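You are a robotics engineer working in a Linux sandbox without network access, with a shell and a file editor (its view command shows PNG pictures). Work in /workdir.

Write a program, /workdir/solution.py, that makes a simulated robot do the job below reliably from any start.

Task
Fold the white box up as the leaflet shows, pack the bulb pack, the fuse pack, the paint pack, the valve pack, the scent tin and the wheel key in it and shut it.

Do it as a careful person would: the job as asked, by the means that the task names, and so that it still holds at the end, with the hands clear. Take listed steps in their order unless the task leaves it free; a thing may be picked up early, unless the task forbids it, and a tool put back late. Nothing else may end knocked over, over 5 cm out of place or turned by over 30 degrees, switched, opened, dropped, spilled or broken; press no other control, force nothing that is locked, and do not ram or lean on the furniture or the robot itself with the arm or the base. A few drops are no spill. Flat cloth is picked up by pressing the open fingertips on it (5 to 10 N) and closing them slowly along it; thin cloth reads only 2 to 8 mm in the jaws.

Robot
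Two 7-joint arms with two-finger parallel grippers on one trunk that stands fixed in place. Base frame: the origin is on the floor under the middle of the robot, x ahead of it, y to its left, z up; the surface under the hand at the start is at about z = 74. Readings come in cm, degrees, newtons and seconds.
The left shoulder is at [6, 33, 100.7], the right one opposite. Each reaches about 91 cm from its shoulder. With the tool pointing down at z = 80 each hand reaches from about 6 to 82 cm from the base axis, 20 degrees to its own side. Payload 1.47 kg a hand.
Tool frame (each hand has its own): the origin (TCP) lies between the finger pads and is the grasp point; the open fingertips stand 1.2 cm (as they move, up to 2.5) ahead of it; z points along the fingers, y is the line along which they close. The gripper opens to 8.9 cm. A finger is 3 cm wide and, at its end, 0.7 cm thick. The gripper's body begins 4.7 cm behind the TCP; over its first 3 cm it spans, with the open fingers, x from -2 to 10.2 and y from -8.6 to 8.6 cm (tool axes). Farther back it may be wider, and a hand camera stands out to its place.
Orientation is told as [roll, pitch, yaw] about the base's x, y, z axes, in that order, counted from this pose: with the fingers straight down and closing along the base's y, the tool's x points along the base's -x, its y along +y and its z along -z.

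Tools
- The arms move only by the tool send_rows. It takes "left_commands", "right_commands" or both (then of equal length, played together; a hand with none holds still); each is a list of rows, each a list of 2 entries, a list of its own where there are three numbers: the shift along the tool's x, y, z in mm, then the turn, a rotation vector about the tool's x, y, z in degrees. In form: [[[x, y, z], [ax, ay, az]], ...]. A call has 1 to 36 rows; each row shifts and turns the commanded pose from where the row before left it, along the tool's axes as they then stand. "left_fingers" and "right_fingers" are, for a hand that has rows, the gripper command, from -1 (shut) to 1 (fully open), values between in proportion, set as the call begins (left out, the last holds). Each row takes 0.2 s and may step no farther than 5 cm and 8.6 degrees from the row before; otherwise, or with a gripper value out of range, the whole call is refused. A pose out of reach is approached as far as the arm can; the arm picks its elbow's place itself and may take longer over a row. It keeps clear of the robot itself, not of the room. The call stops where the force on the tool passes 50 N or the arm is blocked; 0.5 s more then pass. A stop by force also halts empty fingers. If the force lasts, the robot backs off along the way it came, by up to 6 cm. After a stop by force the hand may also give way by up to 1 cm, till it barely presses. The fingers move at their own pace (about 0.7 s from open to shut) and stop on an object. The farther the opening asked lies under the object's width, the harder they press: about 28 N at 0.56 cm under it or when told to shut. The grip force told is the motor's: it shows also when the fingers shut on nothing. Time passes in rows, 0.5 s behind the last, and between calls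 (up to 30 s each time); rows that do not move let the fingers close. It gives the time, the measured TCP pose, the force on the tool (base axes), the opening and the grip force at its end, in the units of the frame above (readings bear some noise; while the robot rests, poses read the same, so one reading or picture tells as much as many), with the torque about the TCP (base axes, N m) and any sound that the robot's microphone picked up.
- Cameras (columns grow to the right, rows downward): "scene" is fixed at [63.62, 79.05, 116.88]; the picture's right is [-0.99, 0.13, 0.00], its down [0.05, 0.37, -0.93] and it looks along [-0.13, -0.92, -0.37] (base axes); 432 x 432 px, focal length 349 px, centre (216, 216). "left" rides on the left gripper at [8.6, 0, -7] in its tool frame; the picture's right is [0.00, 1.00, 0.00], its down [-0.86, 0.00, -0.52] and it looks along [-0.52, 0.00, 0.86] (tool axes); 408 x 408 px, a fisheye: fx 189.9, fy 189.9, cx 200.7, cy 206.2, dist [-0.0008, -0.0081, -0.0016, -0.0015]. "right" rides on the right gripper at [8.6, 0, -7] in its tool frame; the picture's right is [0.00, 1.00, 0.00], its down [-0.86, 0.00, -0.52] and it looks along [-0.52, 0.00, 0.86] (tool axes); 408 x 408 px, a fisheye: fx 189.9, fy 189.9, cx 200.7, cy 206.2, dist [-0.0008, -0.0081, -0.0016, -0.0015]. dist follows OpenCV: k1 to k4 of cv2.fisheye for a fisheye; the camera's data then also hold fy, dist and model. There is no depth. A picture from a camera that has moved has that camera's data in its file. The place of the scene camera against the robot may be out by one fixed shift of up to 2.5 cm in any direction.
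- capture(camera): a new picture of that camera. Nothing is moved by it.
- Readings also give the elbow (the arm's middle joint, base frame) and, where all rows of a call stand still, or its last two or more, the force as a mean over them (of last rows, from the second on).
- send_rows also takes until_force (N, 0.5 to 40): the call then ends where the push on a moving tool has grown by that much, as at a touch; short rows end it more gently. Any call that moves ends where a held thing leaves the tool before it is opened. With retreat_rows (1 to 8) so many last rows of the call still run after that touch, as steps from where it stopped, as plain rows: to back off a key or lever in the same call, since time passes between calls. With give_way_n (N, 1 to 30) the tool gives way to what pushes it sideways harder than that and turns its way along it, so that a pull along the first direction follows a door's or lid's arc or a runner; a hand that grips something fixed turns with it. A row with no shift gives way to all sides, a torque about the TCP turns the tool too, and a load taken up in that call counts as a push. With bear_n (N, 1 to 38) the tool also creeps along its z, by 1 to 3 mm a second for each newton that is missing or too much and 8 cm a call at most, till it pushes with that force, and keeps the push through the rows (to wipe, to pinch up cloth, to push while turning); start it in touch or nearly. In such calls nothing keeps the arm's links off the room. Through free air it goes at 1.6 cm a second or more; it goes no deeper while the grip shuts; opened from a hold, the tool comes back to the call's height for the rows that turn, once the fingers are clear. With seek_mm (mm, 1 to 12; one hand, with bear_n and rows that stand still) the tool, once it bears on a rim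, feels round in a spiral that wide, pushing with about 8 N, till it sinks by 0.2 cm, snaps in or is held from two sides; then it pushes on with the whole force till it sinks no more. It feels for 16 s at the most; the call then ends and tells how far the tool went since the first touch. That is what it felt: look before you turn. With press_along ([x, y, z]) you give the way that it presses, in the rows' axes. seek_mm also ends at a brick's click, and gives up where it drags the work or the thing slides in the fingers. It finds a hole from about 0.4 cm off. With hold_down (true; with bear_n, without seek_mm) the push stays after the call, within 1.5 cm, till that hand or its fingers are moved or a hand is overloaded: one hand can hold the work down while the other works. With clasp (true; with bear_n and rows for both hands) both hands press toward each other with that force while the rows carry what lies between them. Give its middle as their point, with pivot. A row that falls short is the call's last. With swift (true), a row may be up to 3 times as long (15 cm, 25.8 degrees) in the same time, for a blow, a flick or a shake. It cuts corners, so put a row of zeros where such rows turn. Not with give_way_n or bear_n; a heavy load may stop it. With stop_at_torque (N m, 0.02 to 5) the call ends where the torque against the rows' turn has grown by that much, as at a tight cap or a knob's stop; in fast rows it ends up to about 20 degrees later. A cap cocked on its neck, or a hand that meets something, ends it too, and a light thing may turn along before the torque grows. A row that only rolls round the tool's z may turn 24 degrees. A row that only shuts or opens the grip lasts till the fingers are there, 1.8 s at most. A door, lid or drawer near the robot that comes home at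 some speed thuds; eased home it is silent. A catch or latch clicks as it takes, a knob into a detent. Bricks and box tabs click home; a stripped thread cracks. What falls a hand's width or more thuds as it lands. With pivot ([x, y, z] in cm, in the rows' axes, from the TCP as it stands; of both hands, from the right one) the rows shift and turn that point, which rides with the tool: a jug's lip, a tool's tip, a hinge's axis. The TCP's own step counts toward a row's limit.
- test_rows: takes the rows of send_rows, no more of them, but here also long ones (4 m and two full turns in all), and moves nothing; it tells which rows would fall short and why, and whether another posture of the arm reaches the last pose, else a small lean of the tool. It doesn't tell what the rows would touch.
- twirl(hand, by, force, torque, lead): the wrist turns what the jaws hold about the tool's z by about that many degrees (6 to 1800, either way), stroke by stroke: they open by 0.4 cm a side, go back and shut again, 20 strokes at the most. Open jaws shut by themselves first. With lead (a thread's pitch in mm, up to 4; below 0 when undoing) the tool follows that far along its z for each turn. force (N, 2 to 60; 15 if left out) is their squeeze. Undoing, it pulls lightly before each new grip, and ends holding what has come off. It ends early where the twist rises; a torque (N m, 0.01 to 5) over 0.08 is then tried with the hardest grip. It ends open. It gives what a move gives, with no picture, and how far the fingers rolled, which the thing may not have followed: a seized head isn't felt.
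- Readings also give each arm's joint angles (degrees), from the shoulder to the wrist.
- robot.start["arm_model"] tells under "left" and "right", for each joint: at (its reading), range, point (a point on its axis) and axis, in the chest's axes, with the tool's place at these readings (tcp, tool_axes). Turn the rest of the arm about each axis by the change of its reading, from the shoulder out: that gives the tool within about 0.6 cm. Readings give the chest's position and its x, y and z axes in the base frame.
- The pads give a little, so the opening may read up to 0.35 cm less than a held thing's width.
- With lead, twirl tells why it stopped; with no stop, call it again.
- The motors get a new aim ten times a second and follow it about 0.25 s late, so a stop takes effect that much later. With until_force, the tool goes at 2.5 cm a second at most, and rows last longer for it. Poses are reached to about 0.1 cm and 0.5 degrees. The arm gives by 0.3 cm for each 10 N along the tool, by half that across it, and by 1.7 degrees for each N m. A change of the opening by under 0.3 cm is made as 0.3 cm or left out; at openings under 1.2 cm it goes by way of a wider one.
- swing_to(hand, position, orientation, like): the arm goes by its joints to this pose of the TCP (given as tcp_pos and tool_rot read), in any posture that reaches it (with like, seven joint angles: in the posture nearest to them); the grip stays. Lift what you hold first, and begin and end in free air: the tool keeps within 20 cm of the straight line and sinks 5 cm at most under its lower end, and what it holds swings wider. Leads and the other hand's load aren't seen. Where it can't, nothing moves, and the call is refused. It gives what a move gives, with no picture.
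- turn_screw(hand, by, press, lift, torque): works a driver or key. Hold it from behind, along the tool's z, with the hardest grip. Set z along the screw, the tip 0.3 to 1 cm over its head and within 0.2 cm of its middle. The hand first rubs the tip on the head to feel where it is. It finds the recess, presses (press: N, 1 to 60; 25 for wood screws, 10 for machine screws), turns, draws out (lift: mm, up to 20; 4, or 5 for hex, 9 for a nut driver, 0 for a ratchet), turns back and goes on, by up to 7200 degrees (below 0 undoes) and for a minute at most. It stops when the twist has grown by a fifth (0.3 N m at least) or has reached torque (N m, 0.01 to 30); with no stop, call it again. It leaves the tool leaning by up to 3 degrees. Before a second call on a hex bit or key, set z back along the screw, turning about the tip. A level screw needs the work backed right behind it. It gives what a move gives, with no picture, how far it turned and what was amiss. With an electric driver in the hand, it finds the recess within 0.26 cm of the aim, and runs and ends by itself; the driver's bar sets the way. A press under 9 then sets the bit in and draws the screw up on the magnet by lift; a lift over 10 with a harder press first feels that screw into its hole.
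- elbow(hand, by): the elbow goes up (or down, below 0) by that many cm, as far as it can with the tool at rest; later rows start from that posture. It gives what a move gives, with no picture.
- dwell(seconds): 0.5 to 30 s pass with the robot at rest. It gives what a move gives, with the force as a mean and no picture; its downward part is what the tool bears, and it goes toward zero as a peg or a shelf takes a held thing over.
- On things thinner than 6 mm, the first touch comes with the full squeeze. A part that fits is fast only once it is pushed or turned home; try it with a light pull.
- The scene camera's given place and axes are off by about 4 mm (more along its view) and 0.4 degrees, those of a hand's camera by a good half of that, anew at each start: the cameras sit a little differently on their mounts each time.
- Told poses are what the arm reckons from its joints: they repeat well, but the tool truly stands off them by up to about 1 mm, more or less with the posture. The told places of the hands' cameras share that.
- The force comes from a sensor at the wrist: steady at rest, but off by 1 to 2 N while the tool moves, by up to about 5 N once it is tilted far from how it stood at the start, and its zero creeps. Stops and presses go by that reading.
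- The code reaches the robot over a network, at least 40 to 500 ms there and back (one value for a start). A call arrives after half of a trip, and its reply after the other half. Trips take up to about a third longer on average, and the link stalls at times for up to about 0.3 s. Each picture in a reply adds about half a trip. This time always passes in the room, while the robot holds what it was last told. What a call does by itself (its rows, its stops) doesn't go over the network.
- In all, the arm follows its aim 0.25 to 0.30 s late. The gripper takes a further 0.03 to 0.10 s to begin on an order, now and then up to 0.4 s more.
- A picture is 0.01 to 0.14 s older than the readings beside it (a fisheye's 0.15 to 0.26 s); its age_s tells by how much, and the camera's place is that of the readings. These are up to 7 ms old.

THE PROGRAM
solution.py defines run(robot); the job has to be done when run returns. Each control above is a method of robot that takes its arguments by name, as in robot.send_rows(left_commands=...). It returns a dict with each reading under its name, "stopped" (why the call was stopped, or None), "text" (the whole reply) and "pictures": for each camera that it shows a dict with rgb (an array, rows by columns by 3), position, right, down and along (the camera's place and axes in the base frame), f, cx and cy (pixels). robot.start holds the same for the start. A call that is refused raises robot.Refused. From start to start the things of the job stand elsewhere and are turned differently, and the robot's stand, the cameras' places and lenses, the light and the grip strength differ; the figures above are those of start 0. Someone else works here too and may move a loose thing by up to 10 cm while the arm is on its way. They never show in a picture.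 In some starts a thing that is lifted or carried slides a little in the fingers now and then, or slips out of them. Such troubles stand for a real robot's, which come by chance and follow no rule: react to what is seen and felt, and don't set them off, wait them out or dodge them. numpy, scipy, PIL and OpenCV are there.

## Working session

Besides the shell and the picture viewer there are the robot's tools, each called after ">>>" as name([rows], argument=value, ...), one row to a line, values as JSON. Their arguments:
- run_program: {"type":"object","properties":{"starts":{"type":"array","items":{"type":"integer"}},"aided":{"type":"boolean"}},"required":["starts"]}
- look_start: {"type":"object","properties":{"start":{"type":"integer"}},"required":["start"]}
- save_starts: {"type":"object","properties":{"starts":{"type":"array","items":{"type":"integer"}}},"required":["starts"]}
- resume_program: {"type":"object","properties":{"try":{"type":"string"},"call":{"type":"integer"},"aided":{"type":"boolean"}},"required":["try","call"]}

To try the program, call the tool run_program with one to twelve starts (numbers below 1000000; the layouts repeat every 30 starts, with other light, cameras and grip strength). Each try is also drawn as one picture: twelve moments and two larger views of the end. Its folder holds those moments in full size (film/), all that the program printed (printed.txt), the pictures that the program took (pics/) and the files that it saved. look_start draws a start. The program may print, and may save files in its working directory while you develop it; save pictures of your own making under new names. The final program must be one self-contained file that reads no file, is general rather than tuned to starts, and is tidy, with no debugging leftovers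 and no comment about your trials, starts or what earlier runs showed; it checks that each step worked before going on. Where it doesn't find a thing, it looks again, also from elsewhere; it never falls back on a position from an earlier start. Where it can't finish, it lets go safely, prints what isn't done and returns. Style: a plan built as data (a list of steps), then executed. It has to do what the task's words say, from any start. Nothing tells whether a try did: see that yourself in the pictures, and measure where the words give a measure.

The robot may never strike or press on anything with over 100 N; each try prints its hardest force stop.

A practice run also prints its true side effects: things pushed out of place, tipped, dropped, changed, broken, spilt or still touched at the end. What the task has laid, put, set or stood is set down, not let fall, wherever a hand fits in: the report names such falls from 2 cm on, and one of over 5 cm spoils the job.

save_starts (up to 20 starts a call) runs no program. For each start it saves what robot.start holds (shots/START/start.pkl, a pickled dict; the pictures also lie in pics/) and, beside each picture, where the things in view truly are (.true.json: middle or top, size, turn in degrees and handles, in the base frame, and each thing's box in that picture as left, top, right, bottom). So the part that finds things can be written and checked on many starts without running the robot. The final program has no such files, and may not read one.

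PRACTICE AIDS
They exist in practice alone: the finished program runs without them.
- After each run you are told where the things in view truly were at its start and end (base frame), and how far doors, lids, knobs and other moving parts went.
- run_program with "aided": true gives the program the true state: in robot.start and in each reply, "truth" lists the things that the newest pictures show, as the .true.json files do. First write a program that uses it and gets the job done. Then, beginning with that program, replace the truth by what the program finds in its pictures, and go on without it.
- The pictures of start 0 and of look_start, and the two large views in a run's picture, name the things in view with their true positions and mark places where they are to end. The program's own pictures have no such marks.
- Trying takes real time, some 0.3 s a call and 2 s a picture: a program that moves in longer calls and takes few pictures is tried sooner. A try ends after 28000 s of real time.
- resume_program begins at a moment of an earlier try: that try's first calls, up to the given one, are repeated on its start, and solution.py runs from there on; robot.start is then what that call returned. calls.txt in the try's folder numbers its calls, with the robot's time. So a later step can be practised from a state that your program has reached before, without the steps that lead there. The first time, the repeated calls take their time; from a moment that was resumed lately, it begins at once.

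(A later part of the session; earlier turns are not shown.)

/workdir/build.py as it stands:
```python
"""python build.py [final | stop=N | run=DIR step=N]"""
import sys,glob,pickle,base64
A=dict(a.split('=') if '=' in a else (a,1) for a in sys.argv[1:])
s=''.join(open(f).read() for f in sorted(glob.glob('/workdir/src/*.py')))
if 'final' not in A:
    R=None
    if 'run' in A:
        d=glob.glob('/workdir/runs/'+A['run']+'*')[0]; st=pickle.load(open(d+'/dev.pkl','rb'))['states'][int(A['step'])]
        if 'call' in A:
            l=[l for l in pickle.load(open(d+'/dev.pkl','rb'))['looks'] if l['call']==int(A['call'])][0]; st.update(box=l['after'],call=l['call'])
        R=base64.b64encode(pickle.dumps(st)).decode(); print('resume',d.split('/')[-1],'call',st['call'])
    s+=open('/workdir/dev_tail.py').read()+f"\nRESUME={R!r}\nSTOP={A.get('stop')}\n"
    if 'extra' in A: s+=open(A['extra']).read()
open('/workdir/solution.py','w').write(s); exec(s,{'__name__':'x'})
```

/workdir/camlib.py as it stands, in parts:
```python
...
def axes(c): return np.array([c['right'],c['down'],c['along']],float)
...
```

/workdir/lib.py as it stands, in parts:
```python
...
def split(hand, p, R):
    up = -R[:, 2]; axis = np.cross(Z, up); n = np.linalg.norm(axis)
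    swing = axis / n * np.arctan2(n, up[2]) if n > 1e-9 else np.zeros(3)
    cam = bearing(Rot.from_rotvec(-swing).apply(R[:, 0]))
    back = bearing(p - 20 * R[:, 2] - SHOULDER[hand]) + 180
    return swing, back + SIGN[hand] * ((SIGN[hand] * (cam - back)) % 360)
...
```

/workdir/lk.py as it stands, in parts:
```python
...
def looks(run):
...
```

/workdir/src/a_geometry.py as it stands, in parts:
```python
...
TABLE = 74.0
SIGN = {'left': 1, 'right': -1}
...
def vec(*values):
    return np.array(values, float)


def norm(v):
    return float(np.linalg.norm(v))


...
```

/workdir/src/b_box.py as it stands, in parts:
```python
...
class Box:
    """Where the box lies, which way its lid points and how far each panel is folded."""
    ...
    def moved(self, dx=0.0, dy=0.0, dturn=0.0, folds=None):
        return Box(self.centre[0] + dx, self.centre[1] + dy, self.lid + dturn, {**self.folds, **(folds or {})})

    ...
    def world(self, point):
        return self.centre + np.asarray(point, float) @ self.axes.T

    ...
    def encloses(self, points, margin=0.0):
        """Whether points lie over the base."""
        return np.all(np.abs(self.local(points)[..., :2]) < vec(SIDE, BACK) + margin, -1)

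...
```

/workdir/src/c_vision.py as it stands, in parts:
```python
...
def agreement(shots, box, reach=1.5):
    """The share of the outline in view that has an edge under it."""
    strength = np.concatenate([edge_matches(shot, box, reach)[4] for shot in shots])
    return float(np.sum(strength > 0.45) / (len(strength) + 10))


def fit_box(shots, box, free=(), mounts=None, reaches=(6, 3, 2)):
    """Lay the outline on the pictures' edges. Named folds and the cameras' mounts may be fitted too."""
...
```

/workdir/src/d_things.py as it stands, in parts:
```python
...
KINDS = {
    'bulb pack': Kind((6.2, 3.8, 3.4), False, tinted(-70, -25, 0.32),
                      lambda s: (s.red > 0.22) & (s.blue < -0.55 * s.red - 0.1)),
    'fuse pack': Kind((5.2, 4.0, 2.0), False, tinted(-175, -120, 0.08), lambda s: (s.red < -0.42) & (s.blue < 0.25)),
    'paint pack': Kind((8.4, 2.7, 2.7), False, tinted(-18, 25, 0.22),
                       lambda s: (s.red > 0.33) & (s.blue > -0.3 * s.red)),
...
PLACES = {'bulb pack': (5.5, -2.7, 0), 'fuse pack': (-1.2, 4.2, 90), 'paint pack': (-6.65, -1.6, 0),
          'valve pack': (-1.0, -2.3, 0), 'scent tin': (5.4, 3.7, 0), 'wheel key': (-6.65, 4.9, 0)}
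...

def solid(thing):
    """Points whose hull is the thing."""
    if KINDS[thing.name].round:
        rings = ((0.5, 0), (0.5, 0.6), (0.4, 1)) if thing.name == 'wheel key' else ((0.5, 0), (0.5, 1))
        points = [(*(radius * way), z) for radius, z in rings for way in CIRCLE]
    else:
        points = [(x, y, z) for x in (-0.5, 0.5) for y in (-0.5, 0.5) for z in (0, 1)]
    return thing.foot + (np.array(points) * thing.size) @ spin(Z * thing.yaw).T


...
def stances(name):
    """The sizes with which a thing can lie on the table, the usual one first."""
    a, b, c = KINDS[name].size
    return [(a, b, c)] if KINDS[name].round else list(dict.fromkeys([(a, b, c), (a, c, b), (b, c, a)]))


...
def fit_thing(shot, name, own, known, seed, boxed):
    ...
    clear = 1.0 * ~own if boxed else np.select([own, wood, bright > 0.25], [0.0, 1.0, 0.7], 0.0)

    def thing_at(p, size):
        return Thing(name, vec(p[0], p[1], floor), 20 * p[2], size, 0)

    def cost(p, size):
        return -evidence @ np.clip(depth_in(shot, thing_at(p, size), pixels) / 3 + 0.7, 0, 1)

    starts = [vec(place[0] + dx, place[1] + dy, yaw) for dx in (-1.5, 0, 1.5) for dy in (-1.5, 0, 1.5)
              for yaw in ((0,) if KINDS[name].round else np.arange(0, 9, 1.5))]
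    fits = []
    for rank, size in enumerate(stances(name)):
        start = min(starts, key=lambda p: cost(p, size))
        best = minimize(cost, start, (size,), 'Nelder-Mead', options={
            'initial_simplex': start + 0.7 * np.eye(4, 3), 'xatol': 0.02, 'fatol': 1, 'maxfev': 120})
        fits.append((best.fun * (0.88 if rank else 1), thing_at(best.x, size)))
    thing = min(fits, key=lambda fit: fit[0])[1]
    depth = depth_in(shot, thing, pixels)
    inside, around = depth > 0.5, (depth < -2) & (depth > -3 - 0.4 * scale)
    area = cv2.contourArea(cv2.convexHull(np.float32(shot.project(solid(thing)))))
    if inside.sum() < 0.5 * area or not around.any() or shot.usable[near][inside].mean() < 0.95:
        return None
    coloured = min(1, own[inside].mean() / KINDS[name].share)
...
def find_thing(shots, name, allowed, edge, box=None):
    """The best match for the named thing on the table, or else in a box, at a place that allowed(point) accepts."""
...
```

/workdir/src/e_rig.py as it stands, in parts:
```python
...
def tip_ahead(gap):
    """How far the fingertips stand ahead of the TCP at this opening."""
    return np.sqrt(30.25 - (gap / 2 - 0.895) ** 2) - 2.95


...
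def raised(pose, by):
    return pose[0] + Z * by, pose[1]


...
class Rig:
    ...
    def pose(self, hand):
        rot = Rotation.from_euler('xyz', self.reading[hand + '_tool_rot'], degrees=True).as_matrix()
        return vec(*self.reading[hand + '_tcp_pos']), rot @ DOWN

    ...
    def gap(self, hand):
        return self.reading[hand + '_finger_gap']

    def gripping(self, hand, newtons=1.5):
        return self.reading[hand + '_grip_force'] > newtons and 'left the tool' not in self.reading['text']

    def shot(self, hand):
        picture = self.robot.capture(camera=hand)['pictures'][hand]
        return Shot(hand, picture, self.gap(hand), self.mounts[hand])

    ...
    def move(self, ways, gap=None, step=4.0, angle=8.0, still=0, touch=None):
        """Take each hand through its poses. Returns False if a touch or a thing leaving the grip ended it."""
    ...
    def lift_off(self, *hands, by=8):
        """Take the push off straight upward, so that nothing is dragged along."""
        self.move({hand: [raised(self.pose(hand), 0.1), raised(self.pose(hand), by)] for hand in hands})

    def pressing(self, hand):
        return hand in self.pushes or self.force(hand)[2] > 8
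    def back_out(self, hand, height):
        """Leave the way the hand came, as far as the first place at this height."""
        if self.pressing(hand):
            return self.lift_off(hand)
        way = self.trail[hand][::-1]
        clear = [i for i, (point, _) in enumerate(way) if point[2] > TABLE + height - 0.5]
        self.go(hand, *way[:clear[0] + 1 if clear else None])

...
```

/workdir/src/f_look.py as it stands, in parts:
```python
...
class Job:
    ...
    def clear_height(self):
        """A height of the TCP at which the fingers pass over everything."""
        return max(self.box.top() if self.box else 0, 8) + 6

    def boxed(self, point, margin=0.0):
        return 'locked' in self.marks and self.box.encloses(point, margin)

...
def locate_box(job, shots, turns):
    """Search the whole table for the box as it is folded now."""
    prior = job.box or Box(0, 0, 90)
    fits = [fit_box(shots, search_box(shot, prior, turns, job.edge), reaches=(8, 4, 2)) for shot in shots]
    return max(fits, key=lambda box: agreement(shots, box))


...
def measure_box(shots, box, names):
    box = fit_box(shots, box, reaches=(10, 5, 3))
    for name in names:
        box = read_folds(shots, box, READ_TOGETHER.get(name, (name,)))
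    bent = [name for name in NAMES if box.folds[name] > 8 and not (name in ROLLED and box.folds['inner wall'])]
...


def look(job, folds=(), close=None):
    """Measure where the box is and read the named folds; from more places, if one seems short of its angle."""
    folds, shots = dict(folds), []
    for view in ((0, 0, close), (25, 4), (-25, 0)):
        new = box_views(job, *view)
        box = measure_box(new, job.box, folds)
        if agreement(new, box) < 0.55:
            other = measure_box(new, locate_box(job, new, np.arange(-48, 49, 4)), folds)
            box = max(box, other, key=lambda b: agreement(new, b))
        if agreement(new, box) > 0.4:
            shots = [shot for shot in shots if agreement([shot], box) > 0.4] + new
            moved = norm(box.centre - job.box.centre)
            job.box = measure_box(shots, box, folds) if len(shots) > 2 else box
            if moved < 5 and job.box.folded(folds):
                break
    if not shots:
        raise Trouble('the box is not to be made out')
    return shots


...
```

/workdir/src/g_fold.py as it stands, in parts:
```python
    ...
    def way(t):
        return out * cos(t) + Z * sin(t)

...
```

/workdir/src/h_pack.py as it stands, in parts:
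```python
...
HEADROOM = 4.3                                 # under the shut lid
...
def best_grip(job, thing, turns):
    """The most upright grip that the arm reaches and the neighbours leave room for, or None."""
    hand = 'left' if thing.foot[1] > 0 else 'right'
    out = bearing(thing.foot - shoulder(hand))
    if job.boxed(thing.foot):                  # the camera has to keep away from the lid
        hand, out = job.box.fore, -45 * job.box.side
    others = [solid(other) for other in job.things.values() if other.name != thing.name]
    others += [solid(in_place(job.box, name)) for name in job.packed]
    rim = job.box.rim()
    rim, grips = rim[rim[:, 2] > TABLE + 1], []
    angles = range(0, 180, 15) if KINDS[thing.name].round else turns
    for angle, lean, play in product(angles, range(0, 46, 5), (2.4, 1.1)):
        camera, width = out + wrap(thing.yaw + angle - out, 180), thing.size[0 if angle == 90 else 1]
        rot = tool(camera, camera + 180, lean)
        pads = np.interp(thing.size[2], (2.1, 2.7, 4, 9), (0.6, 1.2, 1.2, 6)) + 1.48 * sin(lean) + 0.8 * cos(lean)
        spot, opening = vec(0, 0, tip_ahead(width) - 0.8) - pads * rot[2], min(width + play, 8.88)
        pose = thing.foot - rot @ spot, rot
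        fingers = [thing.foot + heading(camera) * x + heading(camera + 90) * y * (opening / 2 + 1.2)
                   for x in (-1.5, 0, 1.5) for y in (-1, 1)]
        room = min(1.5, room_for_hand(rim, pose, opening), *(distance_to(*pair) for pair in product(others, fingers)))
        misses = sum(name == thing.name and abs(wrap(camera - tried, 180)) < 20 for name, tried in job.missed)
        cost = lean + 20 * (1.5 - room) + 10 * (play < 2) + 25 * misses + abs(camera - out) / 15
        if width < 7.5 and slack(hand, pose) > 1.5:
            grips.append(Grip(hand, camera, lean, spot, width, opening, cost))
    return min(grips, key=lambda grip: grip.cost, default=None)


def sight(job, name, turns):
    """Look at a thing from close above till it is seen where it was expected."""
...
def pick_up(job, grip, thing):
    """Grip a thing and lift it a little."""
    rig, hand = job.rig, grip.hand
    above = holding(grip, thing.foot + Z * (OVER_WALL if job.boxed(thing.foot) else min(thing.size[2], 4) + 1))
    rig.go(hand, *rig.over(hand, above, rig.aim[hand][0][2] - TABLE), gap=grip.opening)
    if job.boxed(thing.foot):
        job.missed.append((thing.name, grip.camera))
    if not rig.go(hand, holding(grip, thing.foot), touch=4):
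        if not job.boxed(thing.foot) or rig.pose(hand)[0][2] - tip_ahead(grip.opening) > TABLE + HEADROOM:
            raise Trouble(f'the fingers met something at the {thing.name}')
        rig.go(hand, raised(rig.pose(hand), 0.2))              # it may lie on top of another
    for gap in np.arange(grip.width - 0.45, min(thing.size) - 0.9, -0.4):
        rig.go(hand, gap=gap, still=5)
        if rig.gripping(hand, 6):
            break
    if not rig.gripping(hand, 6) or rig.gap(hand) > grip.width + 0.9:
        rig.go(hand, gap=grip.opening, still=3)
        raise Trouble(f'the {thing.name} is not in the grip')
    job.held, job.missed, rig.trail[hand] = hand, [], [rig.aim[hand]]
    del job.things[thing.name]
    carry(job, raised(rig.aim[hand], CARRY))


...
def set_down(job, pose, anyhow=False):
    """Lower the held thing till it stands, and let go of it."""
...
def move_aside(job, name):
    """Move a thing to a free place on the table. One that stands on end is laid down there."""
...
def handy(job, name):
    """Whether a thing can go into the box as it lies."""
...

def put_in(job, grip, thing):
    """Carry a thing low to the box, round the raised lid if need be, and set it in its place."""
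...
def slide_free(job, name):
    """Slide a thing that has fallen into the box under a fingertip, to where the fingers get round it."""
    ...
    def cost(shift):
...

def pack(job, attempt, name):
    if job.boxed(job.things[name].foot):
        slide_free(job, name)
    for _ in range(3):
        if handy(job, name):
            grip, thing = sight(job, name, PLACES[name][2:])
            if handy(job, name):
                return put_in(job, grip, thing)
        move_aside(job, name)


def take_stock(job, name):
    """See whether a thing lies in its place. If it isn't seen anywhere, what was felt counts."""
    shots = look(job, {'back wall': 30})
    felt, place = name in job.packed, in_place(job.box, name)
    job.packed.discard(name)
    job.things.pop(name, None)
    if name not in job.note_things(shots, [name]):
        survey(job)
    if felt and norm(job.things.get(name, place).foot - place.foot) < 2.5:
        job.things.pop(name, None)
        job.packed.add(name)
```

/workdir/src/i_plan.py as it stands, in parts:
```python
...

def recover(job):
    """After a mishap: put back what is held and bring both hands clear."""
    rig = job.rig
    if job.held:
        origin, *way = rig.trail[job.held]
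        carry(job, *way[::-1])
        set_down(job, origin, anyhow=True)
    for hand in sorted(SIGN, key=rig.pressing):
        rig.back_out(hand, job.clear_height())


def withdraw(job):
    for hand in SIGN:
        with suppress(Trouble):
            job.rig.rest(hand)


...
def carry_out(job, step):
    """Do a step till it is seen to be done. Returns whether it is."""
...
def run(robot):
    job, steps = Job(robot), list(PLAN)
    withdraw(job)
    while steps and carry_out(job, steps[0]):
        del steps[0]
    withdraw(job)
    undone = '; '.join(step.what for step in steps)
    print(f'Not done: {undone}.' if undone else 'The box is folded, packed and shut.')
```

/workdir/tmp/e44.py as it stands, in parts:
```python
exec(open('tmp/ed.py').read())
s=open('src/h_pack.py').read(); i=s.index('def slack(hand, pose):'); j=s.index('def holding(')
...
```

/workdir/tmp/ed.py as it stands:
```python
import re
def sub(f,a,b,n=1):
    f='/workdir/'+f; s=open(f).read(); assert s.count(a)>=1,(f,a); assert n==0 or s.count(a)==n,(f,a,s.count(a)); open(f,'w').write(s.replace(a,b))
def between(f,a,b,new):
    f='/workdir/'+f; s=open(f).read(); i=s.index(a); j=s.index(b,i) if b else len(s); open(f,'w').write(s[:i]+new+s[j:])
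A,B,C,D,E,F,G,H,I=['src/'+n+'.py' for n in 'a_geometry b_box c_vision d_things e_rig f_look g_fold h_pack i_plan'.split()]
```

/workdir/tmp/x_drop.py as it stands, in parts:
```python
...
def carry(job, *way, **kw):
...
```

```bash
cd /workdir; cp -r src tmp/src_bak4; cat > tmp/e63.py <<'EOF'
exec(open('tmp/ed.py').read())
sub(E,'''        self.move({hand: [raised(self.pose(hand), 0.1), raised(self.pose(hand), by)] for hand in hands})
''','''        self.move({hand: [raised(self.pose(hand), 0.1), raised(self.pose(hand), by)] for hand in hands})
        self.trail.update({hand: [] for hand in hands})
''')
sub(H,'''    if not rig.gripping(hand, 6) or rig.gap(hand) > grip.width + 0.9:
''','''    widest = max(thing.size) if KINDS[thing.name].round else grip.width        # the key may lie on its side
    if not rig.gripping(hand, 6) or rig.gap(hand) > widest + 0.9:
''')
sub(H,'tip_ahead(grip.opening) > TABLE + HEADROOM:','tip_ahead(grip.opening) > TABLE + 3.3:')
between(H,'def pack(job','def take_stock','''def pack(job, attempt, name):
    """Put a thing in. One that has fallen into the box is taken out first, and the box measured again."""
    if job.boxed(job.things[name].foot):
        slide_free(job, name)
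        return move_aside(job, name)
    for _ in range(3):
        if handy(job, name):
            grip, thing = sight(job, name, PLACES[name][2:])
            if handy(job, name):
                return put_in(job, grip, thing)
        move_aside(job, name)


''')
EOF
python tmp/e63.py; cat lk.py | head -40; cat tmp/reg.py
```

```text
exec(open('/workdir/vt.py').read())
import glob,re
def looks(run):
    d=glob.glob('/workdir/runs/'+run+'*')[0]; D=pickle.load(open(d+'/dev.pkl','rb'))
    caps=[int(l.split()[0]) for l in open(d+'/log.txt') if ' capture ' in l]
    pics=sorted([f for f in glob.glob(d+'/pics/*.png') if not f.split('/')[-1].startswith('000_')],key=lambda f:int(f.split('/')[-1].split('_')[0]))
    P=dict(zip(caps,pics)) if len(caps)==len(pics) else dict(zip(caps,pics[-len(caps):]))
    for l in D['looks']:
        c=[k for k in caps if k<=l['call']]
        l['pics']=[P[k] for k in (c[-2:] if 'caps' not in l else l['caps'])]
        l['shots']=lambda l=l:[shot(p,0,l['mounts']['left' if 'left' in p.split('/')[-1] else 'right']) for p in l['pics']]
    return D['looks'],P
exec(open('/workdir/lk.py').read())
import sys
from multiprocessing import Pool
s=open('/workdir/src/f_look.py').read(); exec(s[s.index('ROLLED ='):s.index('VIEWS')]); exec(s[s.index('def measure_box'):s.index('def look(')])
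CH={'fold the far side':[('far side',)],'fold the near side':[('near side',)],'turn the back':[('far back ear',),('near back ear',)],'turn the front':[('far front ear',),('near front ear',)],'crease':[('front wall','wall top')],'raise the front':[('front wall','wall top')],'fold the far wing':[('far wing',)],'fold the near wing':[('near wing',)],'fold the flap':[('flap',)],'start the back':[('back wall',)],'raise the back':[('back wall',)],'shut':[('back wall','lid')]}
def one(run):
    L,P=looks(run); out=[]; fix={}
    for l in L:
        ch=[c for k,c in CH.items() if l['what'].startswith(k)]
        if not ch or (ONLY and l['step'] not in ONLY): continue
        b=Box(*l['before']).moved(folds={k:v for k,v in fix.items() if l['before'][3][k]>104}); b=measure_box(l['shots'](),b,[c[-1] for c in ch[0]]); fix=b.folds
        out.append(f"{l['step']}:"+','.join(f"{b.folds[n]:.0f}"+(f"/{l['truth'][n]:.0f}" if n in l['truth'] else '') for c in ch[0] for n in c))
    return run+' '+' '.join(out)
ONLY=[int(a) for a in sys.argv[1:] if a.isdigit() and len(a)<3]
runs=[d.split('/')[-1] for a in sys.argv[1:] if len(a)>=3 for d in sorted(glob.glob('/workdir/runs/'+a+'*'))]
with Pool(2) as p:
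    for r in p.imap(one,runs): print(r,flush=True)
```

```bash
cd /workdir; cat vt.py | head -20; cat > tmp/ms.py <<'EOF'
exec(open('/workdir/lk.py').read())
import sys
from multiprocessing import Pool
def one(run):
    L,P=looks(run); out=[]
    for l in L:
        if l['step']<10 or 'white box' not in l['T'] or l['what'].startswith(('find','shut')): continue
        if l['step'] in (11,12,13,14) and l['call']%3: continue
        sh=l['shots'](); b=Box(*l['after']); w=l['T']['white box']
        r=[]
        for d in (-0.8,0,0.8):
            f=fit_box(sh,b.moved(*(b.axes[:2,1]*d)),reaches=(4,2,2))
            e=(f.centre[:2]-w['centre'][:2])@b.axes[:2,1]
            r.append('%5.2f:%.3f/%.3f'%(e,agreement(sh,f),agreement(sh,f,0.75)))
        out.append(f"{run} {l['step']} c{l['call']} "+' '.join(r))
    return out
runs=[d.split('/')[-1] for a in sys.argv[1:] for d in sorted(glob.glob('/workdir/runs/'+a+'*'))]
with Pool(2) as p:
    for r in p.imap(one,runs): print('\n'.join(r),flush=True)
EOF
python tmp/ms.py 062 | head -20
```

```text
import json,pickle,time
for f in ('a_geometry','b_box','c_vision','d_things'): exec(open(f'/workdir/src/{f}.py').read())
from PIL import Image
np.set_printoptions(precision=2,suppress=True,linewidth=200)
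def shot(path,gap=0,mount=np.zeros(6)):
    c=json.load(open(path.replace('.png','.json'))); c['rgb']=np.array(Image.open(path).convert('RGB'))
    return Shot('left' if 'left' in path else 'right',c,gap,mount)
def overlay(s,box,k=2):
    im=cv2.resize(np.uint8(s.rgb*(0.6+0.4*s.usable[...,None])),None,fx=k,fy=k,interpolation=cv2.INTER_CUBIC)[...,::-1].copy()
    if box is not None:
        i,f,uv,n=outline_in(s,box); st=edge_matches(s,box,1.5)[4]
        for p,q in zip(uv,st): cv2.circle(im,tuple(np.int32(np.round((p*k+(k-1)/2)*4))),4,(0,200,0) if q>0.45 else (0,0,255),-1,cv2.LINE_AA,2)
    return im
def sheet(ims,cols,out='/workdir/tmp/m.png'):
    ims=list(ims); ims+=[np.zeros_like(ims[0])]*(-len(ims)%cols)
    cv2.imwrite(out,np.vstack([np.hstack(ims[i:i+cols]) for i in range(0,len(ims),cols)]))
062_start36 16 c14 -0.71:0.466/0.412  0.05:0.628/0.553  0.10:0.635/0.560
062_start36 16 c76 -0.74:0.466/0.426  0.04:0.660/0.564  0.10:0.661/0.577
062_start36 17 c90 -0.75:0.468/0.432  0.03:0.649/0.559  0.09:0.662/0.577
062_start36 17 c119 -0.75:0.503/0.429  0.05:0.644/0.573  0.12:0.641/0.583
062_start36 17 c128 -0.77:0.501/0.433  0.03:0.646/0.555  0.09:0.649/0.571
062_start36 17 c163 -0.72:0.451/0.396  0.05:0.629/0.549  0.12:0.626/0.556
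062_start36 18 c172 -0.81:0.503/0.419 -0.00:0.657/0.551  0.06:0.645/0.567
062_start36 18 c194 -0.79:0.517/0.426  0.01:0.652/0.546  0.08:0.658/0.569
062_start36 18 c210 -0.82:0.520/0.394  0.01:0.676/0.577  0.13:0.670/0.602
062_start36 18 c237 -0.80:0.541/0.444  0.01:0.655/0.568  0.08:0.653/0.578
062_start36 19 c252 -0.78:0.543/0.443  0.03:0.658/0.565  0.09:0.657/0.581
062_start36 19 c296 -0.96:0.564/0.460 -0.78:0.588/0.507  0.02:0.546/0.423
062_start36 19 c305 -0.83:0.535/0.410  0.07:0.628/0.519  0.14:0.642/0.539
062_start36 19 c322 -0.68:0.491/0.422  0.07:0.658/0.557  0.15:0.672/0.581
062_start36 20 c336 -0.69:0.491/0.425  0.06:0.658/0.548  0.15:0.657/0.582
062_start36 20 c350 -0.71:0.504/0.440  0.04:0.679/0.580  0.14:0.673/0.607
062_start36 20 c378 -0.70:0.490/0.428  0.04:0.682/0.556  0.13:0.683/0.598
062_start36 20 c399 -0.71:0.499/0.426  0.05:0.674/0.561  0.13:0.666/0.590
062_start36 20 c426 -0.67:0.499/0.433  0.09:0.657/0.566  0.16:0.676/0.577
062_start36 20 c453 -0.92:0.588/0.476 -0.76:0.608/0.552  0.03:0.622/0.523
```

```bash
cd /workdir; cat > tmp/ms.py <<'EOF'
exec(open('/workdir/lk.py').read())
import sys
from multiprocessing import Pool
def one(run):
    L,P=looks(run); out=[]
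    for l in L:
        if 'white box' not in l['T'] or l['what'].startswith(('find','shut','true','make')): continue
        sh=l['shots'](); b=Box(*l['before']); w=l['T']['white box']
        if l['step']==9: continue
        f0=fit_box(sh,b,reaches=(10,5,3))
        fs=[f0]+[fit_box(sh,f0.moved(*(b.axes[:2,1]*d)),reaches=(4,3)) for d in (-0.8,0.8)]
        E=[(f.centre[:2]-w['centre'][:2])@b.axes[:2,1] for f in fs]; A=[agreement(sh,f) for f in fs]
        k=int(np.argmax(A))
        if abs(E[0])>0.3 or abs(E[k])>0.3: out.append(f"{run} {l['step']} c{l['call']} moved {norm(f0.centre-b.centre):.1f} "+' '.join('%5.2f:%.3f'%p for p in zip(E,A)))
    return out
runs=[d.split('/')[-1] for a in sys.argv[1:] for d in sorted(glob.glob('/workdir/runs/'+a+'*'))]
with Pool(2) as p:
    for r in p.imap(one,runs): print('\n'.join(r),flush=True)
EOF
time python tmp/ms.py 062 056 | head -40
```

```text
062_start36 17 c119 moved 0.1  0.02:0.248 -0.84:0.292  0.58:0.249
062_start36 19 c296 moved 1.2 -2.17:0.313 -2.22:0.331 -0.89:0.534
062_start36 19 c305 moved 0.1 -0.04:0.518 -0.81:0.567  0.12:0.513
062_start36 20 c453 moved 1.1 -0.72:0.597 -0.91:0.540  0.03:0.666
062_start36 21 c492 moved 0.1 -0.67:0.612 -0.90:0.583  0.01:0.606
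056_start31 14 c360 moved 0.0 -0.06:0.439 -0.81:0.452  0.02:0.435
056_start36 14 c387 moved 0.0  0.02:0.426 -0.73:0.428  0.11:0.414
056_start36 19 c496 moved 0.4  2.63:0.220  2.01:0.261  3.50:0.291
056_start36 22 c627 moved 1.3 -42.08:0.004 -42.70:0.004 -40.89:0.004
056_start36 22 c650 moved 0.1 -37.25:0.003 -37.55:0.003 -37.13:0.003
056_start36 22 c669 moved 0.5 -43.91:0.004 -43.57:0.000 -42.90:0.000
056_start36 22 c686 moved 0.4 -16.59:0.111 -17.55:0.122 -16.01:0.116



056_start40 2 c41 moved 0.4  0.34:0.911  0.28:0.913  0.41:0.913
056_start40 2 c57 moved 0.2  0.33:0.924  0.27:0.921  0.39:0.922
056_start40 14 c353 moved 0.0 -0.03:0.443 -0.77:0.449  0.06:0.439


real	0m44.649s
user	1m17.911s
sys	0m0.505s
```

```bash
cd /workdir; cat > tmp/ms2.py <<'EOF'
exec(open('/workdir/lk.py').read())
s=open('/workdir/src/f_look.py').read(); exec(s[s.index('ROLLED ='):s.index('VIEWS')]); exec(s[s.index('def measure_box'):s.index('def look(')])
import sys
from multiprocessing import Pool
L,P=looks('062')
rng=np.random.default_rng(0)
def one(i):
    l=L[i]; rng=np.random.default_rng(i)
    if l['what'].startswith('find'): return ''
    sh=l['shots'](); b=Box(*l['before']); w=l['T']['white box']; out=f"c{l['call']}"
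    good=Box(*w['centre'][:2],w['yaw']+90,L[0]['after'][3])
    for d in (-1.6,-0.8,0,0.8,1.6):
        f=measure_box(sh,good.moved(*(b.axes[:2,1]*d)),['back wall'])
        out+=' %5.2f:%.3f'%((f.centre[:2]-w['centre'][:2])@b.axes[:2,1],agreement(sh,f))
    return out
with Pool(2) as p:
    for r in p.imap(one,[0,3,5,9,11,12,15,19,20,21]): print(r,flush=True)
EOF
time python tmp/ms2.py
```

```text
c14 -0.73:0.566  0.05:0.629  0.05:0.629  0.05:0.629  0.05:0.629
c119 -0.74:0.593 -0.74:0.595  0.04:0.644  0.10:0.644  0.11:0.644
c163 -0.75:0.558 -0.75:0.561  0.05:0.634  0.15:0.624  0.16:0.625
c237 -0.77:0.604 -0.77:0.596  0.00:0.661  0.08:0.657  0.08:0.655
c296 -0.72:0.615 -0.71:0.618  0.07:0.710  0.14:0.701  0.14:0.701
c305 -0.72:0.593 -0.72:0.593  0.07:0.646  0.18:0.642  0.18:0.641
c350 -0.73:0.619 -0.73:0.618  0.07:0.696  0.22:0.657  0.23:0.653
c453 -0.75:0.623 -0.75:0.623  0.07:0.703  0.91:0.539  0.92:0.533
c492 -0.75:0.619 -0.75:0.619  0.06:0.700  0.46:0.588  1.20:0.487
c501 -0.73:0.587 -0.73:0.584  0.07:0.691  0.24:0.680  1.30:0.466
real	0m22.825s
user	0m43.477s
sys	0m0.168s
```

```bash
cd /workdir; cat > tmp/ms3.py <<'EOF'
exec(open('/workdir/lk.py').read())
s=open('/workdir/src/f_look.py').read(); exec(s[s.index('ROLLED ='):s.index('VIEWS')]); exec(s[s.index('def measure_box'):s.index('def look(')])
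import sys
from multiprocessing import Pool
CH={'fold the far side':['far side'],'fold the near side':['near side'],'turn the back':['far back ear','near back ear'],'turn the front':['far front ear','near front ear'],'crease':['wall top'],'raise the front':['front wall'],'fold the far wing':['far wing'],'fold the near wing':['near wing'],'fold the flap':['flap'],'start the back':['back wall'],'raise the back':['back wall'],'shut':['lid'],'pack':['back wall'],'pull':[],'lock':[],'lay':[],'start the far':[],'roll':['front wall']}
def one(run):
    L,P=looks(run); out=[]; n=0; T=0
    for l in L:
        ch=[c for k,c in CH.items() if l['what'].startswith(k)]
        if not ch or 'white box' not in l['T']: continue
        sh=l['shots'](); b=Box(*l['before']); w=l['T']['white box']; t=time.time()
        f0=measure_box(sh,b,ch[0]); T=max(T,time.time()-t)
        if agreement(sh,f0)<0.4: continue
        fs=[f0]+[measure_box(sh,Box(*f0.world((0,v,0))[:2],f0.lid,b.folds),ch[0]) for v in (-0.8,0.8)]
        E=[(f.centre[:2]-w['centre'][:2])@b.axes[:2,1] for f in fs]; A=[agreement(sh,f) for f in fs]
        k=int(np.argmax(A)); n+=1
        if abs(E[k]-E[0])>0.12 or abs(E[0])>0.4 or any(abs(fs[k].folds[c]-f0.folds[c])>4 for c in ch[0]): out.append(f"{run} {l['step']} c{l['call']} "+' '.join('%5.2f:%.3f'%p for p in zip(E,A))+str([(round(f0.folds[c]),round(fs[k].folds[c]),l['truth'].get(c)) for c in ch[0]]))
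    return out+[f'{run} {n} looks, max {T:.1f}s']
runs=[d.split('/')[-1] for a in sys.argv[1:] for d in sorted(glob.glob('/workdir/runs/'+a+'*'))]
with Pool(2) as p:
    for r in p.imap(one,runs): print('\n'.join(r),flush=True)
EOF
time python tmp/ms3.py 056 062
```

```text
056_start31 26 looks, max 3.2s
056_start36 21 c585 -0.02:0.558 -0.80:0.582 -0.02:0.558[(15, 0, None)]
056_start36 29 looks, max 3.2s
056_start37 26 looks, max 3.1s
056_start38 27 looks, max 3.3s
056_start39 22 c600 -0.01:0.830 -0.81:0.718  0.03:0.874[(88, 94, 94.1)]
056_start39 27 looks, max 3.2s
056_start40 26 looks, max 3.1s
056_start44 27 looks, max 3.5s
056_start49 28 looks, max 3.3s
062_start36 19 c296 -2.18:0.418 -2.18:0.421 -0.73:0.617[(26, 34, None)]
062_start36 20 c453 -0.75:0.611 -0.75:0.613  0.07:0.692[(35, 37, None)]
062_start36 21 c492 -0.74:0.595 -0.75:0.594  0.05:0.688[(33, 37, None)]
062_start36 27 looks, max 0.8s
real	6m13.551s
user	11m31.939s
sys	0m0.284s
```

```bash
cd /workdir; cat > tmp/e63b.py <<'EOF'
exec(open('tmp/ed.py').read())
sub(F,'''            other = measure_box(new, locate_box(job, new, np.arange(-48, 49, 4)), folds)
            box = max(box, other, key=lambda b: agreement(new, b))
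''','''            other = measure_box(new, locate_box(job, new, np.arange(-48, 49, 4)), folds)
            box = max(box, other, key=partial(agreement, new))
        if job.box.folds['inner wall']:        # the edges of the double wall are easily taken for each other
            starts = (Box(*box.world((0, v, 0))[:2], box.lid, job.box.folds) for v in (-0.8, 0.8))
            box = max(box, *(measure_box(new, start, folds) for start in starts), key=partial(agreement, new))
''')
sub(F,"    return max(fits, key=lambda box: agreement(shots, box))","    return max(fits, key=partial(agreement, shots))")
sub(I,'''    while steps and carry_out(job, steps[0]):
        del steps[0]
    withdraw(job)
''','''    while steps and carry_out(job, steps[0]):
        del steps[0]
    if job.held:
        with suppress(Trouble):
            set_down(job, job.rig.trail[job.held][0], anyhow=True)
    withdraw(job)
''')
EOF
python tmp/e63b.py; python build.py run=056_start36 step=16 extra=tmp/x_drop.py
```

```text
resume 056_start36 call 396
```

```bash
cd /workdir; cat > tmp/e63c.py <<'EOF'
exec(open('tmp/ed.py').read())
sub(I,'''    if job.held:
        with suppress(Trouble):
            set_down(job, job.rig.trail[job.held][0], anyhow=True)
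    withdraw(job)
''','''    withdraw(job)
''')
between(I,'def recover(job','def withdraw','''def recover(job):
    """After a mishap: take what is held back as far as it goes, set it down and bring both hands clear."""
    rig, hand = job.rig, job.held
    if hand:
        (origin, _), *way = rig.trail[hand]
        with suppress(Trouble):
            carry(job, *way[::-1])
        if job.held:
            set_down(job, raised(rig.aim[hand], origin[2] - rig.aim[hand][0][2]), anyhow=True)
    for hand in sorted(SIGN, key=rig.pressing):
        rig.back_out(hand, job.clear_height())


''')
EOF
python tmp/e63c.py; python build.py run=056_start36 step=16 extra=tmp/x_drop.py
```

```text
resume 056_start36 call 396
```

>>> resume_program(try="056_start36", call=396, aided=true)

```text
start 36: the program ran to its end; ended at 2106 s after 625 calls; force stops 0; side effects: none; picture: runs/063_start36/film.png
truly, at the start (base frame, cm): white box middle [61.3, 2.9, 74.1], turned -23.0 degrees; bulb pack middle [68.7, -33.4, 75.7], turned -169.0 degrees; white box inside top [61.3, 3.1, 74.3], turned -23.0 degrees; fuse pack middle [49.6, -23.8, 75.0], turned 19.0 degrees; paint pack middle [54.1, -40.2, 75.3], turned 73.0 degrees; valve pack middle [65.2, 52.1, 75.1], turned -35.0 degrees; scent tin middle [71.4, 36.8, 75.3], turned 44.0 degrees; wheel key middle [48.5, 43.8, 75.8], turned -66.0 degrees; white box left lid wing middle [58.9, 26.7, 74.1], turned to 0.0 degrees (shut 90.0, open 0.0); white box inner wall middle [55.0, -11.8, 74.1], turned to 0.0 degrees (shut 90.0, open 0.0); white box left front ear middle [45.5, -2.0, 74.1], turned to -0.0 degrees (shut 90.0, open 0.0); white box wall top middle [56.0, -9.3, 74.1], turned to -0.0 degrees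 (shut 90.0, open 0.0); white box lid flap middle [73.2, 30.7, 74.1], turned to 0.0 degrees (shut 90.0, open 0.0); white box lid middle [69.4, 21.9, 74.1], turned to 0.0 degrees (shut 90.0, open 0.0); white box left back ear middle [53.9, 17.5, 74.1], turned to 0.0 degrees (shut 90.0, open 0.0); white box front wall middle [57.1, -6.8, 74.1], turned to -0.0 degrees (shut 90.0, open 0.0)
truly, at the end (base frame, cm): paint pack middle [45.6, -11.1, 75.6], turned -91.0 degrees; white box lid flap middle [52.2, -16.5, 79.5], turned to 91.4 degrees (shut 90.0, open 0.0); white box wall top middle [52.2, -17.4, 79.0], turned to 88.4 degrees (shut 90.0, open 0.0); white box lid middle [52.3, -8.7, 80.2], turned to 83.9 degrees (shut 90.0, open 0.0); white box front wall middle [52.2, -17.7, 76.6], turned to 89.4 degrees (shut 90.0, open 0.0); white box left lid wing middle [42.5, -9.2, 78.4], turned to 89.0 degrees (shut 90.0, open 0.0); white box left side middle [42.1, -9.5, 76.6], turned to 89.1 degrees (shut 90.0, open 0.0); white box right lid wing middle [61.9, -9.4, 78.4], turned to 90.8 degrees (shut 90.0, open 0.0); white box right side middle [62.5, -9.6, 76.6], turned to 89.1 degrees (shut 90.0, open 0.0); white box back wall middle [52.3, -1.3, 76.6], turned to 86.5 degrees (shut 90.0, open 0.0)
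truly, parts that move: white box left lid wing turns from 90 (shut) to 0 (open) degrees: 0 at the start, 0 to 89.3 on the way, 89 at the end; white box inner wall turns from 90 (shut) to 0 (open) degrees: 0 at the start, 0 to 91.7 on the way, 90.7 at the end; white box left front ear turns from 90 (shut) to 0 (open) degrees: -0 at the start, -0 to 89.6 on the way, 89.6 at the end; white box wall top turns from 90 (shut) to 0 (open) degrees: -0 at the start, -0 to 89.4 on the way, 88.4 at the end; white box lid flap turns from 90 (shut) to 0 (open) degrees: 0 at the start, 0 to 105.4 on the way, 91.4 at the end; white box lid turns from 90 (shut) to 0 (open) degrees: 0 at the start, -0.5 to 85.2 on the way, 83.9 at the end; white box left back ear turns from 90 (shut) to 0 (open) degrees: 0 at the start, 0 to 90.1 on the way, 89.3 at the end; white box front wall turns from 90 (shut) to 0 (open) degrees: -0 at the start, -0 to 89.5 on the way, 89.4 at the end
FAILED at 22 shut the lid t=2106 troubles 10
```

```bash
cd /workdir; cat runs/063_start36/notes.txt | cut -c1-300 | tail -42
```

```text
[18 c213 t1187] pack the paint pack ag0.70 (11.1 -9.7 89.9)  in:f,b
   bu [ 5.5 -3.4  2.2] y6 t90 | fu [-1.2  4.3  1.3] y-90 t0 | pa [-6.6 -1.7  1.6] y0 t0
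[18 c228 t1218] pack the paint pack ag0.69 (11.1 -9.7 89.9)  in:f,p,b
  INJECT drop at [ 4.4  -0.71  9.98]
  TROUBLE at 238: a thing slipped out of the fingers
   bu [ 5.5 -3.4  2.2] y6 t90 | fu [-1.2  4.3  1.3] y-90 t0 | pa [-6.6 -1.7  1.6] y0 t0 | va [4.3 1.3 3.7] y5 t51 seen[5.3 0.9] (7.0, 3.6, 2.2)
[19 c243 t1252] pack the valve pack ag0.69 (11.1 -9.7 89.9)  in:f,p,b
   bu [ 5.3 -4.1  2.2] y5 t90 | fu [-1.2  4.3  1.3] y-90 t0 | pa [-6.7 -1.7  1.6] y0 t0 | va [ 20.5 -20.8   1.1] y-88 t0 seen[ 20.6 -20.8] (7.0, 3.6, 2.2)
[19 c274 t1306] pack the valve pack ag0.74 (11.1 -9.7 89.8)  in:f,p,b
   bu [ 5.3 -4.1  2.2] y5 t90 | fu [-1.2  4.3  1.3] y-90 t0 | pa [-6.7 -1.7  1.6] y0 t0 | va [-1.  -2.3  1.4] y0 t0
[19 c291 t1339] pack the valve pack ag0.72 (11.1 -9.7 89.9)  in:f,p,v,b
  INJECT drop at [10.04  3.42 10.28]
  TROUBLE at 300: a thing slipped out of the fingers
   bu [ 5.3 -4.1  2.2] y5 t90 | fu [-1.2  4.3  1.3] y-90 t0 | pa [-6.7 -1.7  1.6] y0 t0 | va [-1.  -2.3  1.4] y0 t0 | sc [8.  3.1 2.9] y0 t90 seen[8.4 3.7] (5.2, 5.2, 2.7)
[20 c305 t1370] pack the scent tin ag0.71 (11.1 -9.7 89.8)  in:f,p,v,b
  TROUBLE at 316: the fingers met something at the scent tin
   bu [ 5.3 -4.1  2.2] y5 t90 | fu [-1.2  4.3  1.3] y-90 t0 | pa [-6.7 -1.7  1.6] y0 t0 | va [-1.  -2.3  1.4] y0 t0 | sc [3.5 3.  2.8] y0 t90 seen[3.6 3.5] (5.2, 5.2, 2.7)
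[20 c321 t1400] pack the scent tin ag0.72 (11.1 -9.7 89.8)  in:f,p,v,b
  TROUBLE at 331: the fingers met something at the scent tin
   bu [ 5.3 -4.1  2.2] y5 t90 | fu [-1.2  4.3  1.3] y-90 t0 | pa [-6.7 -1.7  1.6] y0 t0 | va [-1.  -2.3  1.4] y0 t0 | sc [5.8 2.9 2.9] y0 t90 seen[6.2 3.5] (5.2, 5.2, 2.7)
[20 c336 t1428] pack the scent tin ag0.73 (11.1 -9.7 89.8)  in:f,p,v,b
  TROUBLE at 351: a thing slipped out of the fingers
   bu [ 5.3 -4.1  2.2] y5 t90 | fu [-1.2  4.2  1.3] y-90 t0 | pa [-6.7 -1.7  1.6] y0 t0 | va [-1.  -2.3  1.4] y0 t0 | sc [3.7 5.6 2.8] y-29 t90 seen[3.8 5.8] (5.2, 5.2, 2.7)
[20 c356 t1470] pack the scent tin ag0.73 (12.2 -10.5 89.7)  in:f,p,v,b
[20 c365 t1486] pull the box onto th ag0.72 (11.5 -9.0 90.0)  in:f,p,v,b
   bu [ 5.3 -4.1  2.2] y5 t90 | fu [-2.1  3.5  1.3] y83 t0 | pa [-6.7 -1.8  1.6] y0 t0 | va [-1.  -2.3  1.4] y0 t0 | sc [ 18.3 -14.7   2.6] y-82 t90 seen[ 18.5 -14.2] (5.2, 5.2, 2.7)
[20 c404 t1556] pack the scent tin ag0.76 (11.5 -8.9 90.0)  in:f,p,v,b
   bu [ 5.3 -4.1  2.2] y5 t90 | fu [-2.1  3.5  1.3] y83 t0 | pa [-6.7 -1.8  1.6] y-0 t0 | va [-1.  -2.3  1.4] y-0 t0 | sc [5.4 3.9 2.8] y-0 t90
[20 c427 t1601] pack the scent tin ag0.72 (11.5 -8.9 90.0)  in:s,f,p,v,b
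  INJECT drop at [-1.92  4.52 10.53]
  TROUBLE at 437: a thing slipped out of the fingers
   bu [ 5.3 -4.1  2.2] y5 t90 | fu [-2.1  3.5  1.3] y83 t0 | pa [-6.7 -1.8  1.6] y0 t0 | va [-1.  -2.3  1.4] y0 t0 | sc [5.4 3.9 2.9] y0 t90 | wh [-3.   3.8  4.1] y-78 t0 seen[-3.4  4.6] (2.8, 2.8, 3.6)
[21 c442 t1633] pack the wheel key ag0.72 (11.5 -8.9 90.0)  in:s,f,p,v,b
   bu [ 5.3 -4.   2.2] y5 t90 | fu [-2.1  3.7  1.3] y82 t0 | pa [-6.7 -1.6  1.6] y-0 t0 | va [-1.  -2.3  1.4] y-0 t0 | sc [5.4 4.  2.9] y-0 t90 | wh [17.1 -8.   1.8] y-64 t0 seen[17.1 -7.6] (2.8, 2.8, 3.6)
[21 c473 t1685] pack the wheel key ag0.76 (11.5 -9.0 90.0)  in:s,f,p,v,b
   bu [ 5.3 -4.1  2.2] y5 t90 | fu [-2.1  3.6  1.3] y82 t0 | pa [-6.7 -1.7  1.6] y-0 t0 | va [-1.  -2.4  1.4] y-0 t0 | sc [5.4 3.9 2.9] y-0 t90 | wh [-6.7  4.7  2.1] y16 t0
[21 c488 t1716] pack the wheel key ag0.74 (11.5 -8.9 90.0)  in:s,w,f,p,v,b
[22 c522 t1797] shut the lid ag0.78 (10.9 -9.4 90.0) BW=85/86 LID=83/83 FL=73/92 nBE=82/89 in:s,w,f,p,v,b
[22 c554 t1887] shut the lid ag0.78 (10.9 -9.4 89.9) FL=90/92 in:s,w,f,p,v,b
[22 c587 t1983] shut the lid ag0.78 (11.0 -9.5 89.5) FL=97/91 in:s,w,f,p,v,b
[22 c621 t2082] shut the lid ag0.78 (11.0 -9.5 89.2)  in:s,w,f,p,v,b
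FAILED at 22 shut the lid
```

View /workdir/runs/063_start36/film.png

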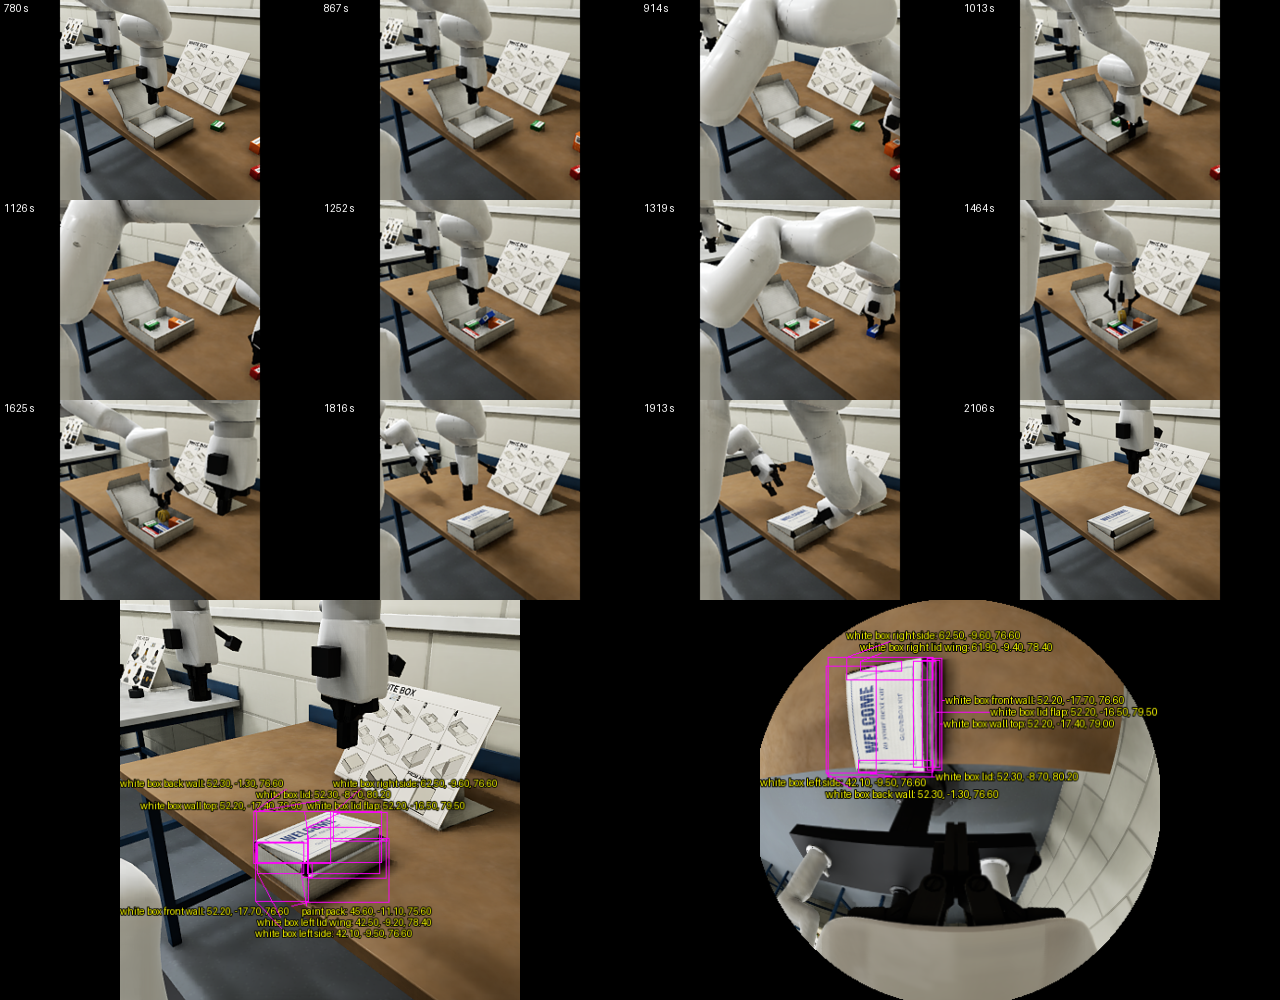

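```bash
cd /workdir; cat > tmp/e64.py <<'EOF'
exec(open('tmp/ed.py').read())
sub(D,'''def solid(thing):
    """Points whose hull is the thing."""
    if KINDS[thing.name].round:
''','''def is_round(name, size):
    """Whether a thing that lies with this size looks round from above."""
    return KINDS[name].round and size == KINDS[name].size


def solid(thing):
    """Points whose hull is the thing."""
    if is_round(thing.name, thing.size):
''')
sub(D,"    return [(a, b, c)] if KINDS[name].round else list(","    return [(a, b, c)] if name == 'wheel key' else list(")
sub(D,'''    starts = [vec(place[0] + dx, place[1] + dy, yaw) for dx in (-1.5, 0, 1.5) for dy in (-1.5, 0, 1.5)
              for yaw in ((0,) if KINDS[name].round else np.arange(0, 9, 1.5))]
    fits = []
    for rank, size in enumerate(stances(name)):
        start = min(starts, key=lambda p: cost(p, size))
''','''    fits = []
    for rank, size in enumerate(stances(name)):
        starts = product((-1.5, 0, 1.5), (-1.5, 0, 1.5), (0,) if is_round(name, size) else np.arange(0, 9, 1.5))
        start = min((place * (1, 1, 0) + shift for shift in starts), key=lambda p: cost(p, size))
''')
sub(H,"    angles = range(0, 180, 15) if KINDS[thing.name].round else turns\n","    angles = range(0, 180, 15) if is_round(thing.name, thing.size) else (90,) if thing.size[2] > HEADROOM else turns\n")
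sub(H,"    widest = max(thing.size) if KINDS[thing.name].round else grip.width        # the key may lie on its side","    widest = max(thing.size) if thing.name == 'wheel key' else grip.width      # it may lie on its side")
EOF
python tmp/e64.py; cat > tmp/tin.py <<'EOF'
exec(open('/workdir/lk.py').read())
import sys
from multiprocessing import Pool
def one(run):
    L,P=looks(run); out=[]; n=0
    for c,p in P.items():
        l=next((l for l in L if l['call']>=c),None)
        if l is None or 'scent tin' not in l['T']: continue
        s=shot(p,0,l['mounts']['left' if 'left' in p.split('/')[-1] else 'right']); b=Box(*l['after'])
        for box in (None,b) if l['step']>=16 and b.encloses(s.eye,-1.5) else (None,):
            t=find_thing([s],'scent tin',(lambda q:b.encloses(q)) if box else (lambda q:q[0]>l['edge'] and not b.encloses(q)),l['edge'],box)
            if t:
                n+=1; T=l['T']['scent tin']
                if t.size[2]>3 or 60<T['tilt']<120: out.append(f"c{c} {'box' if box else ''} {t.size} m{t.merit:.2f} err{norm((t.foot-T['centre'])[:2]):.1f} tilt{T['tilt']} d{norm(s.eye-t.foot):.0f}")
    return f'{run} {n} '+' | '.join(out)
runs=[d.split('/')[-1] for a in sys.argv[1:] for d in sorted(glob.glob('/workdir/runs/'+a+'*'))]
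with Pool(2) as p:
    for r in p.imap(one,runs): print(r,flush=True)
EOF
time python tmp/tin.py 063 056 052
```

```text
063_start36 47 c294  (5.2, 5.2, 2.7) m1.00 err48.3 tilt90 d20 | c304 box (5.2, 5.2, 2.7) m0.98 err0.7 tilt90 d25 | c314 box (5.2, 5.2, 2.7) m1.00 err0.2 tilt90 d29 | c320 box (5.2, 5.2, 2.7) m1.00 err0.4 tilt90 d24 | c329 box (5.2, 5.2, 2.7) m1.00 err0.3 tilt90 d29 | c335 box (5.2, 5.2, 2.7) m1.00 err0.7 tilt90 d25 | c344 box (5.2, 5.2, 2.7) m1.00 err1.1 tilt90 d29 | c355 box (5.2, 5.2, 2.7) m0.99 err0.2 tilt90 d25 | c364 box (5.2, 5.2, 2.7) m0.99 err0.2 tilt90 d25 | c374 box (5.2, 5.2, 2.7) m1.00 err25.0 tilt90 d29 | c377 box (5.2, 5.2, 2.7) m1.00 err25.1 tilt90 d29 | c401  (5.2, 5.2, 2.7) m0.86 err0.8 tilt90 d46 | c404  (5.2, 5.2, 2.7) m0.89 err0.5 tilt90 d40 | c407  (5.2, 5.2, 2.7) m0.74 err22.7 tilt90 d29 | c424 box (5.2, 5.2, 2.7) m1.00 err0.9 tilt90 d25 | c441 box (5.2, 5.2, 2.7) m1.00 err0.8 tilt90 d25 | c451 box (5.2, 5.2, 2.7) m1.00 err0.6 tilt90 d31 | c463 box (5.2, 5.2, 2.7) m1.00 err0.9 tilt90 d25 | c466 box (5.2, 5.2, 2.7) m1.00 err0.9 tilt90 d25 | c487 box (5.2, 5.2, 2.7) m0.99 err0.9 tilt90 d25
056_start31 8 
056_start36 27 
056_start37 10 
056_start38 35 
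056_start39 11 
056_start40 16 
056_start44 8 
056_start49 35 
052_start30 35 
052_start31 2 
052_start32 21 
052_start33 32 
052_start34 36 
052_start35 43 
052_start44 3 
052_start49 12 
real	0m55.242s
user	1m40.498s
sys	0m6.216s
```

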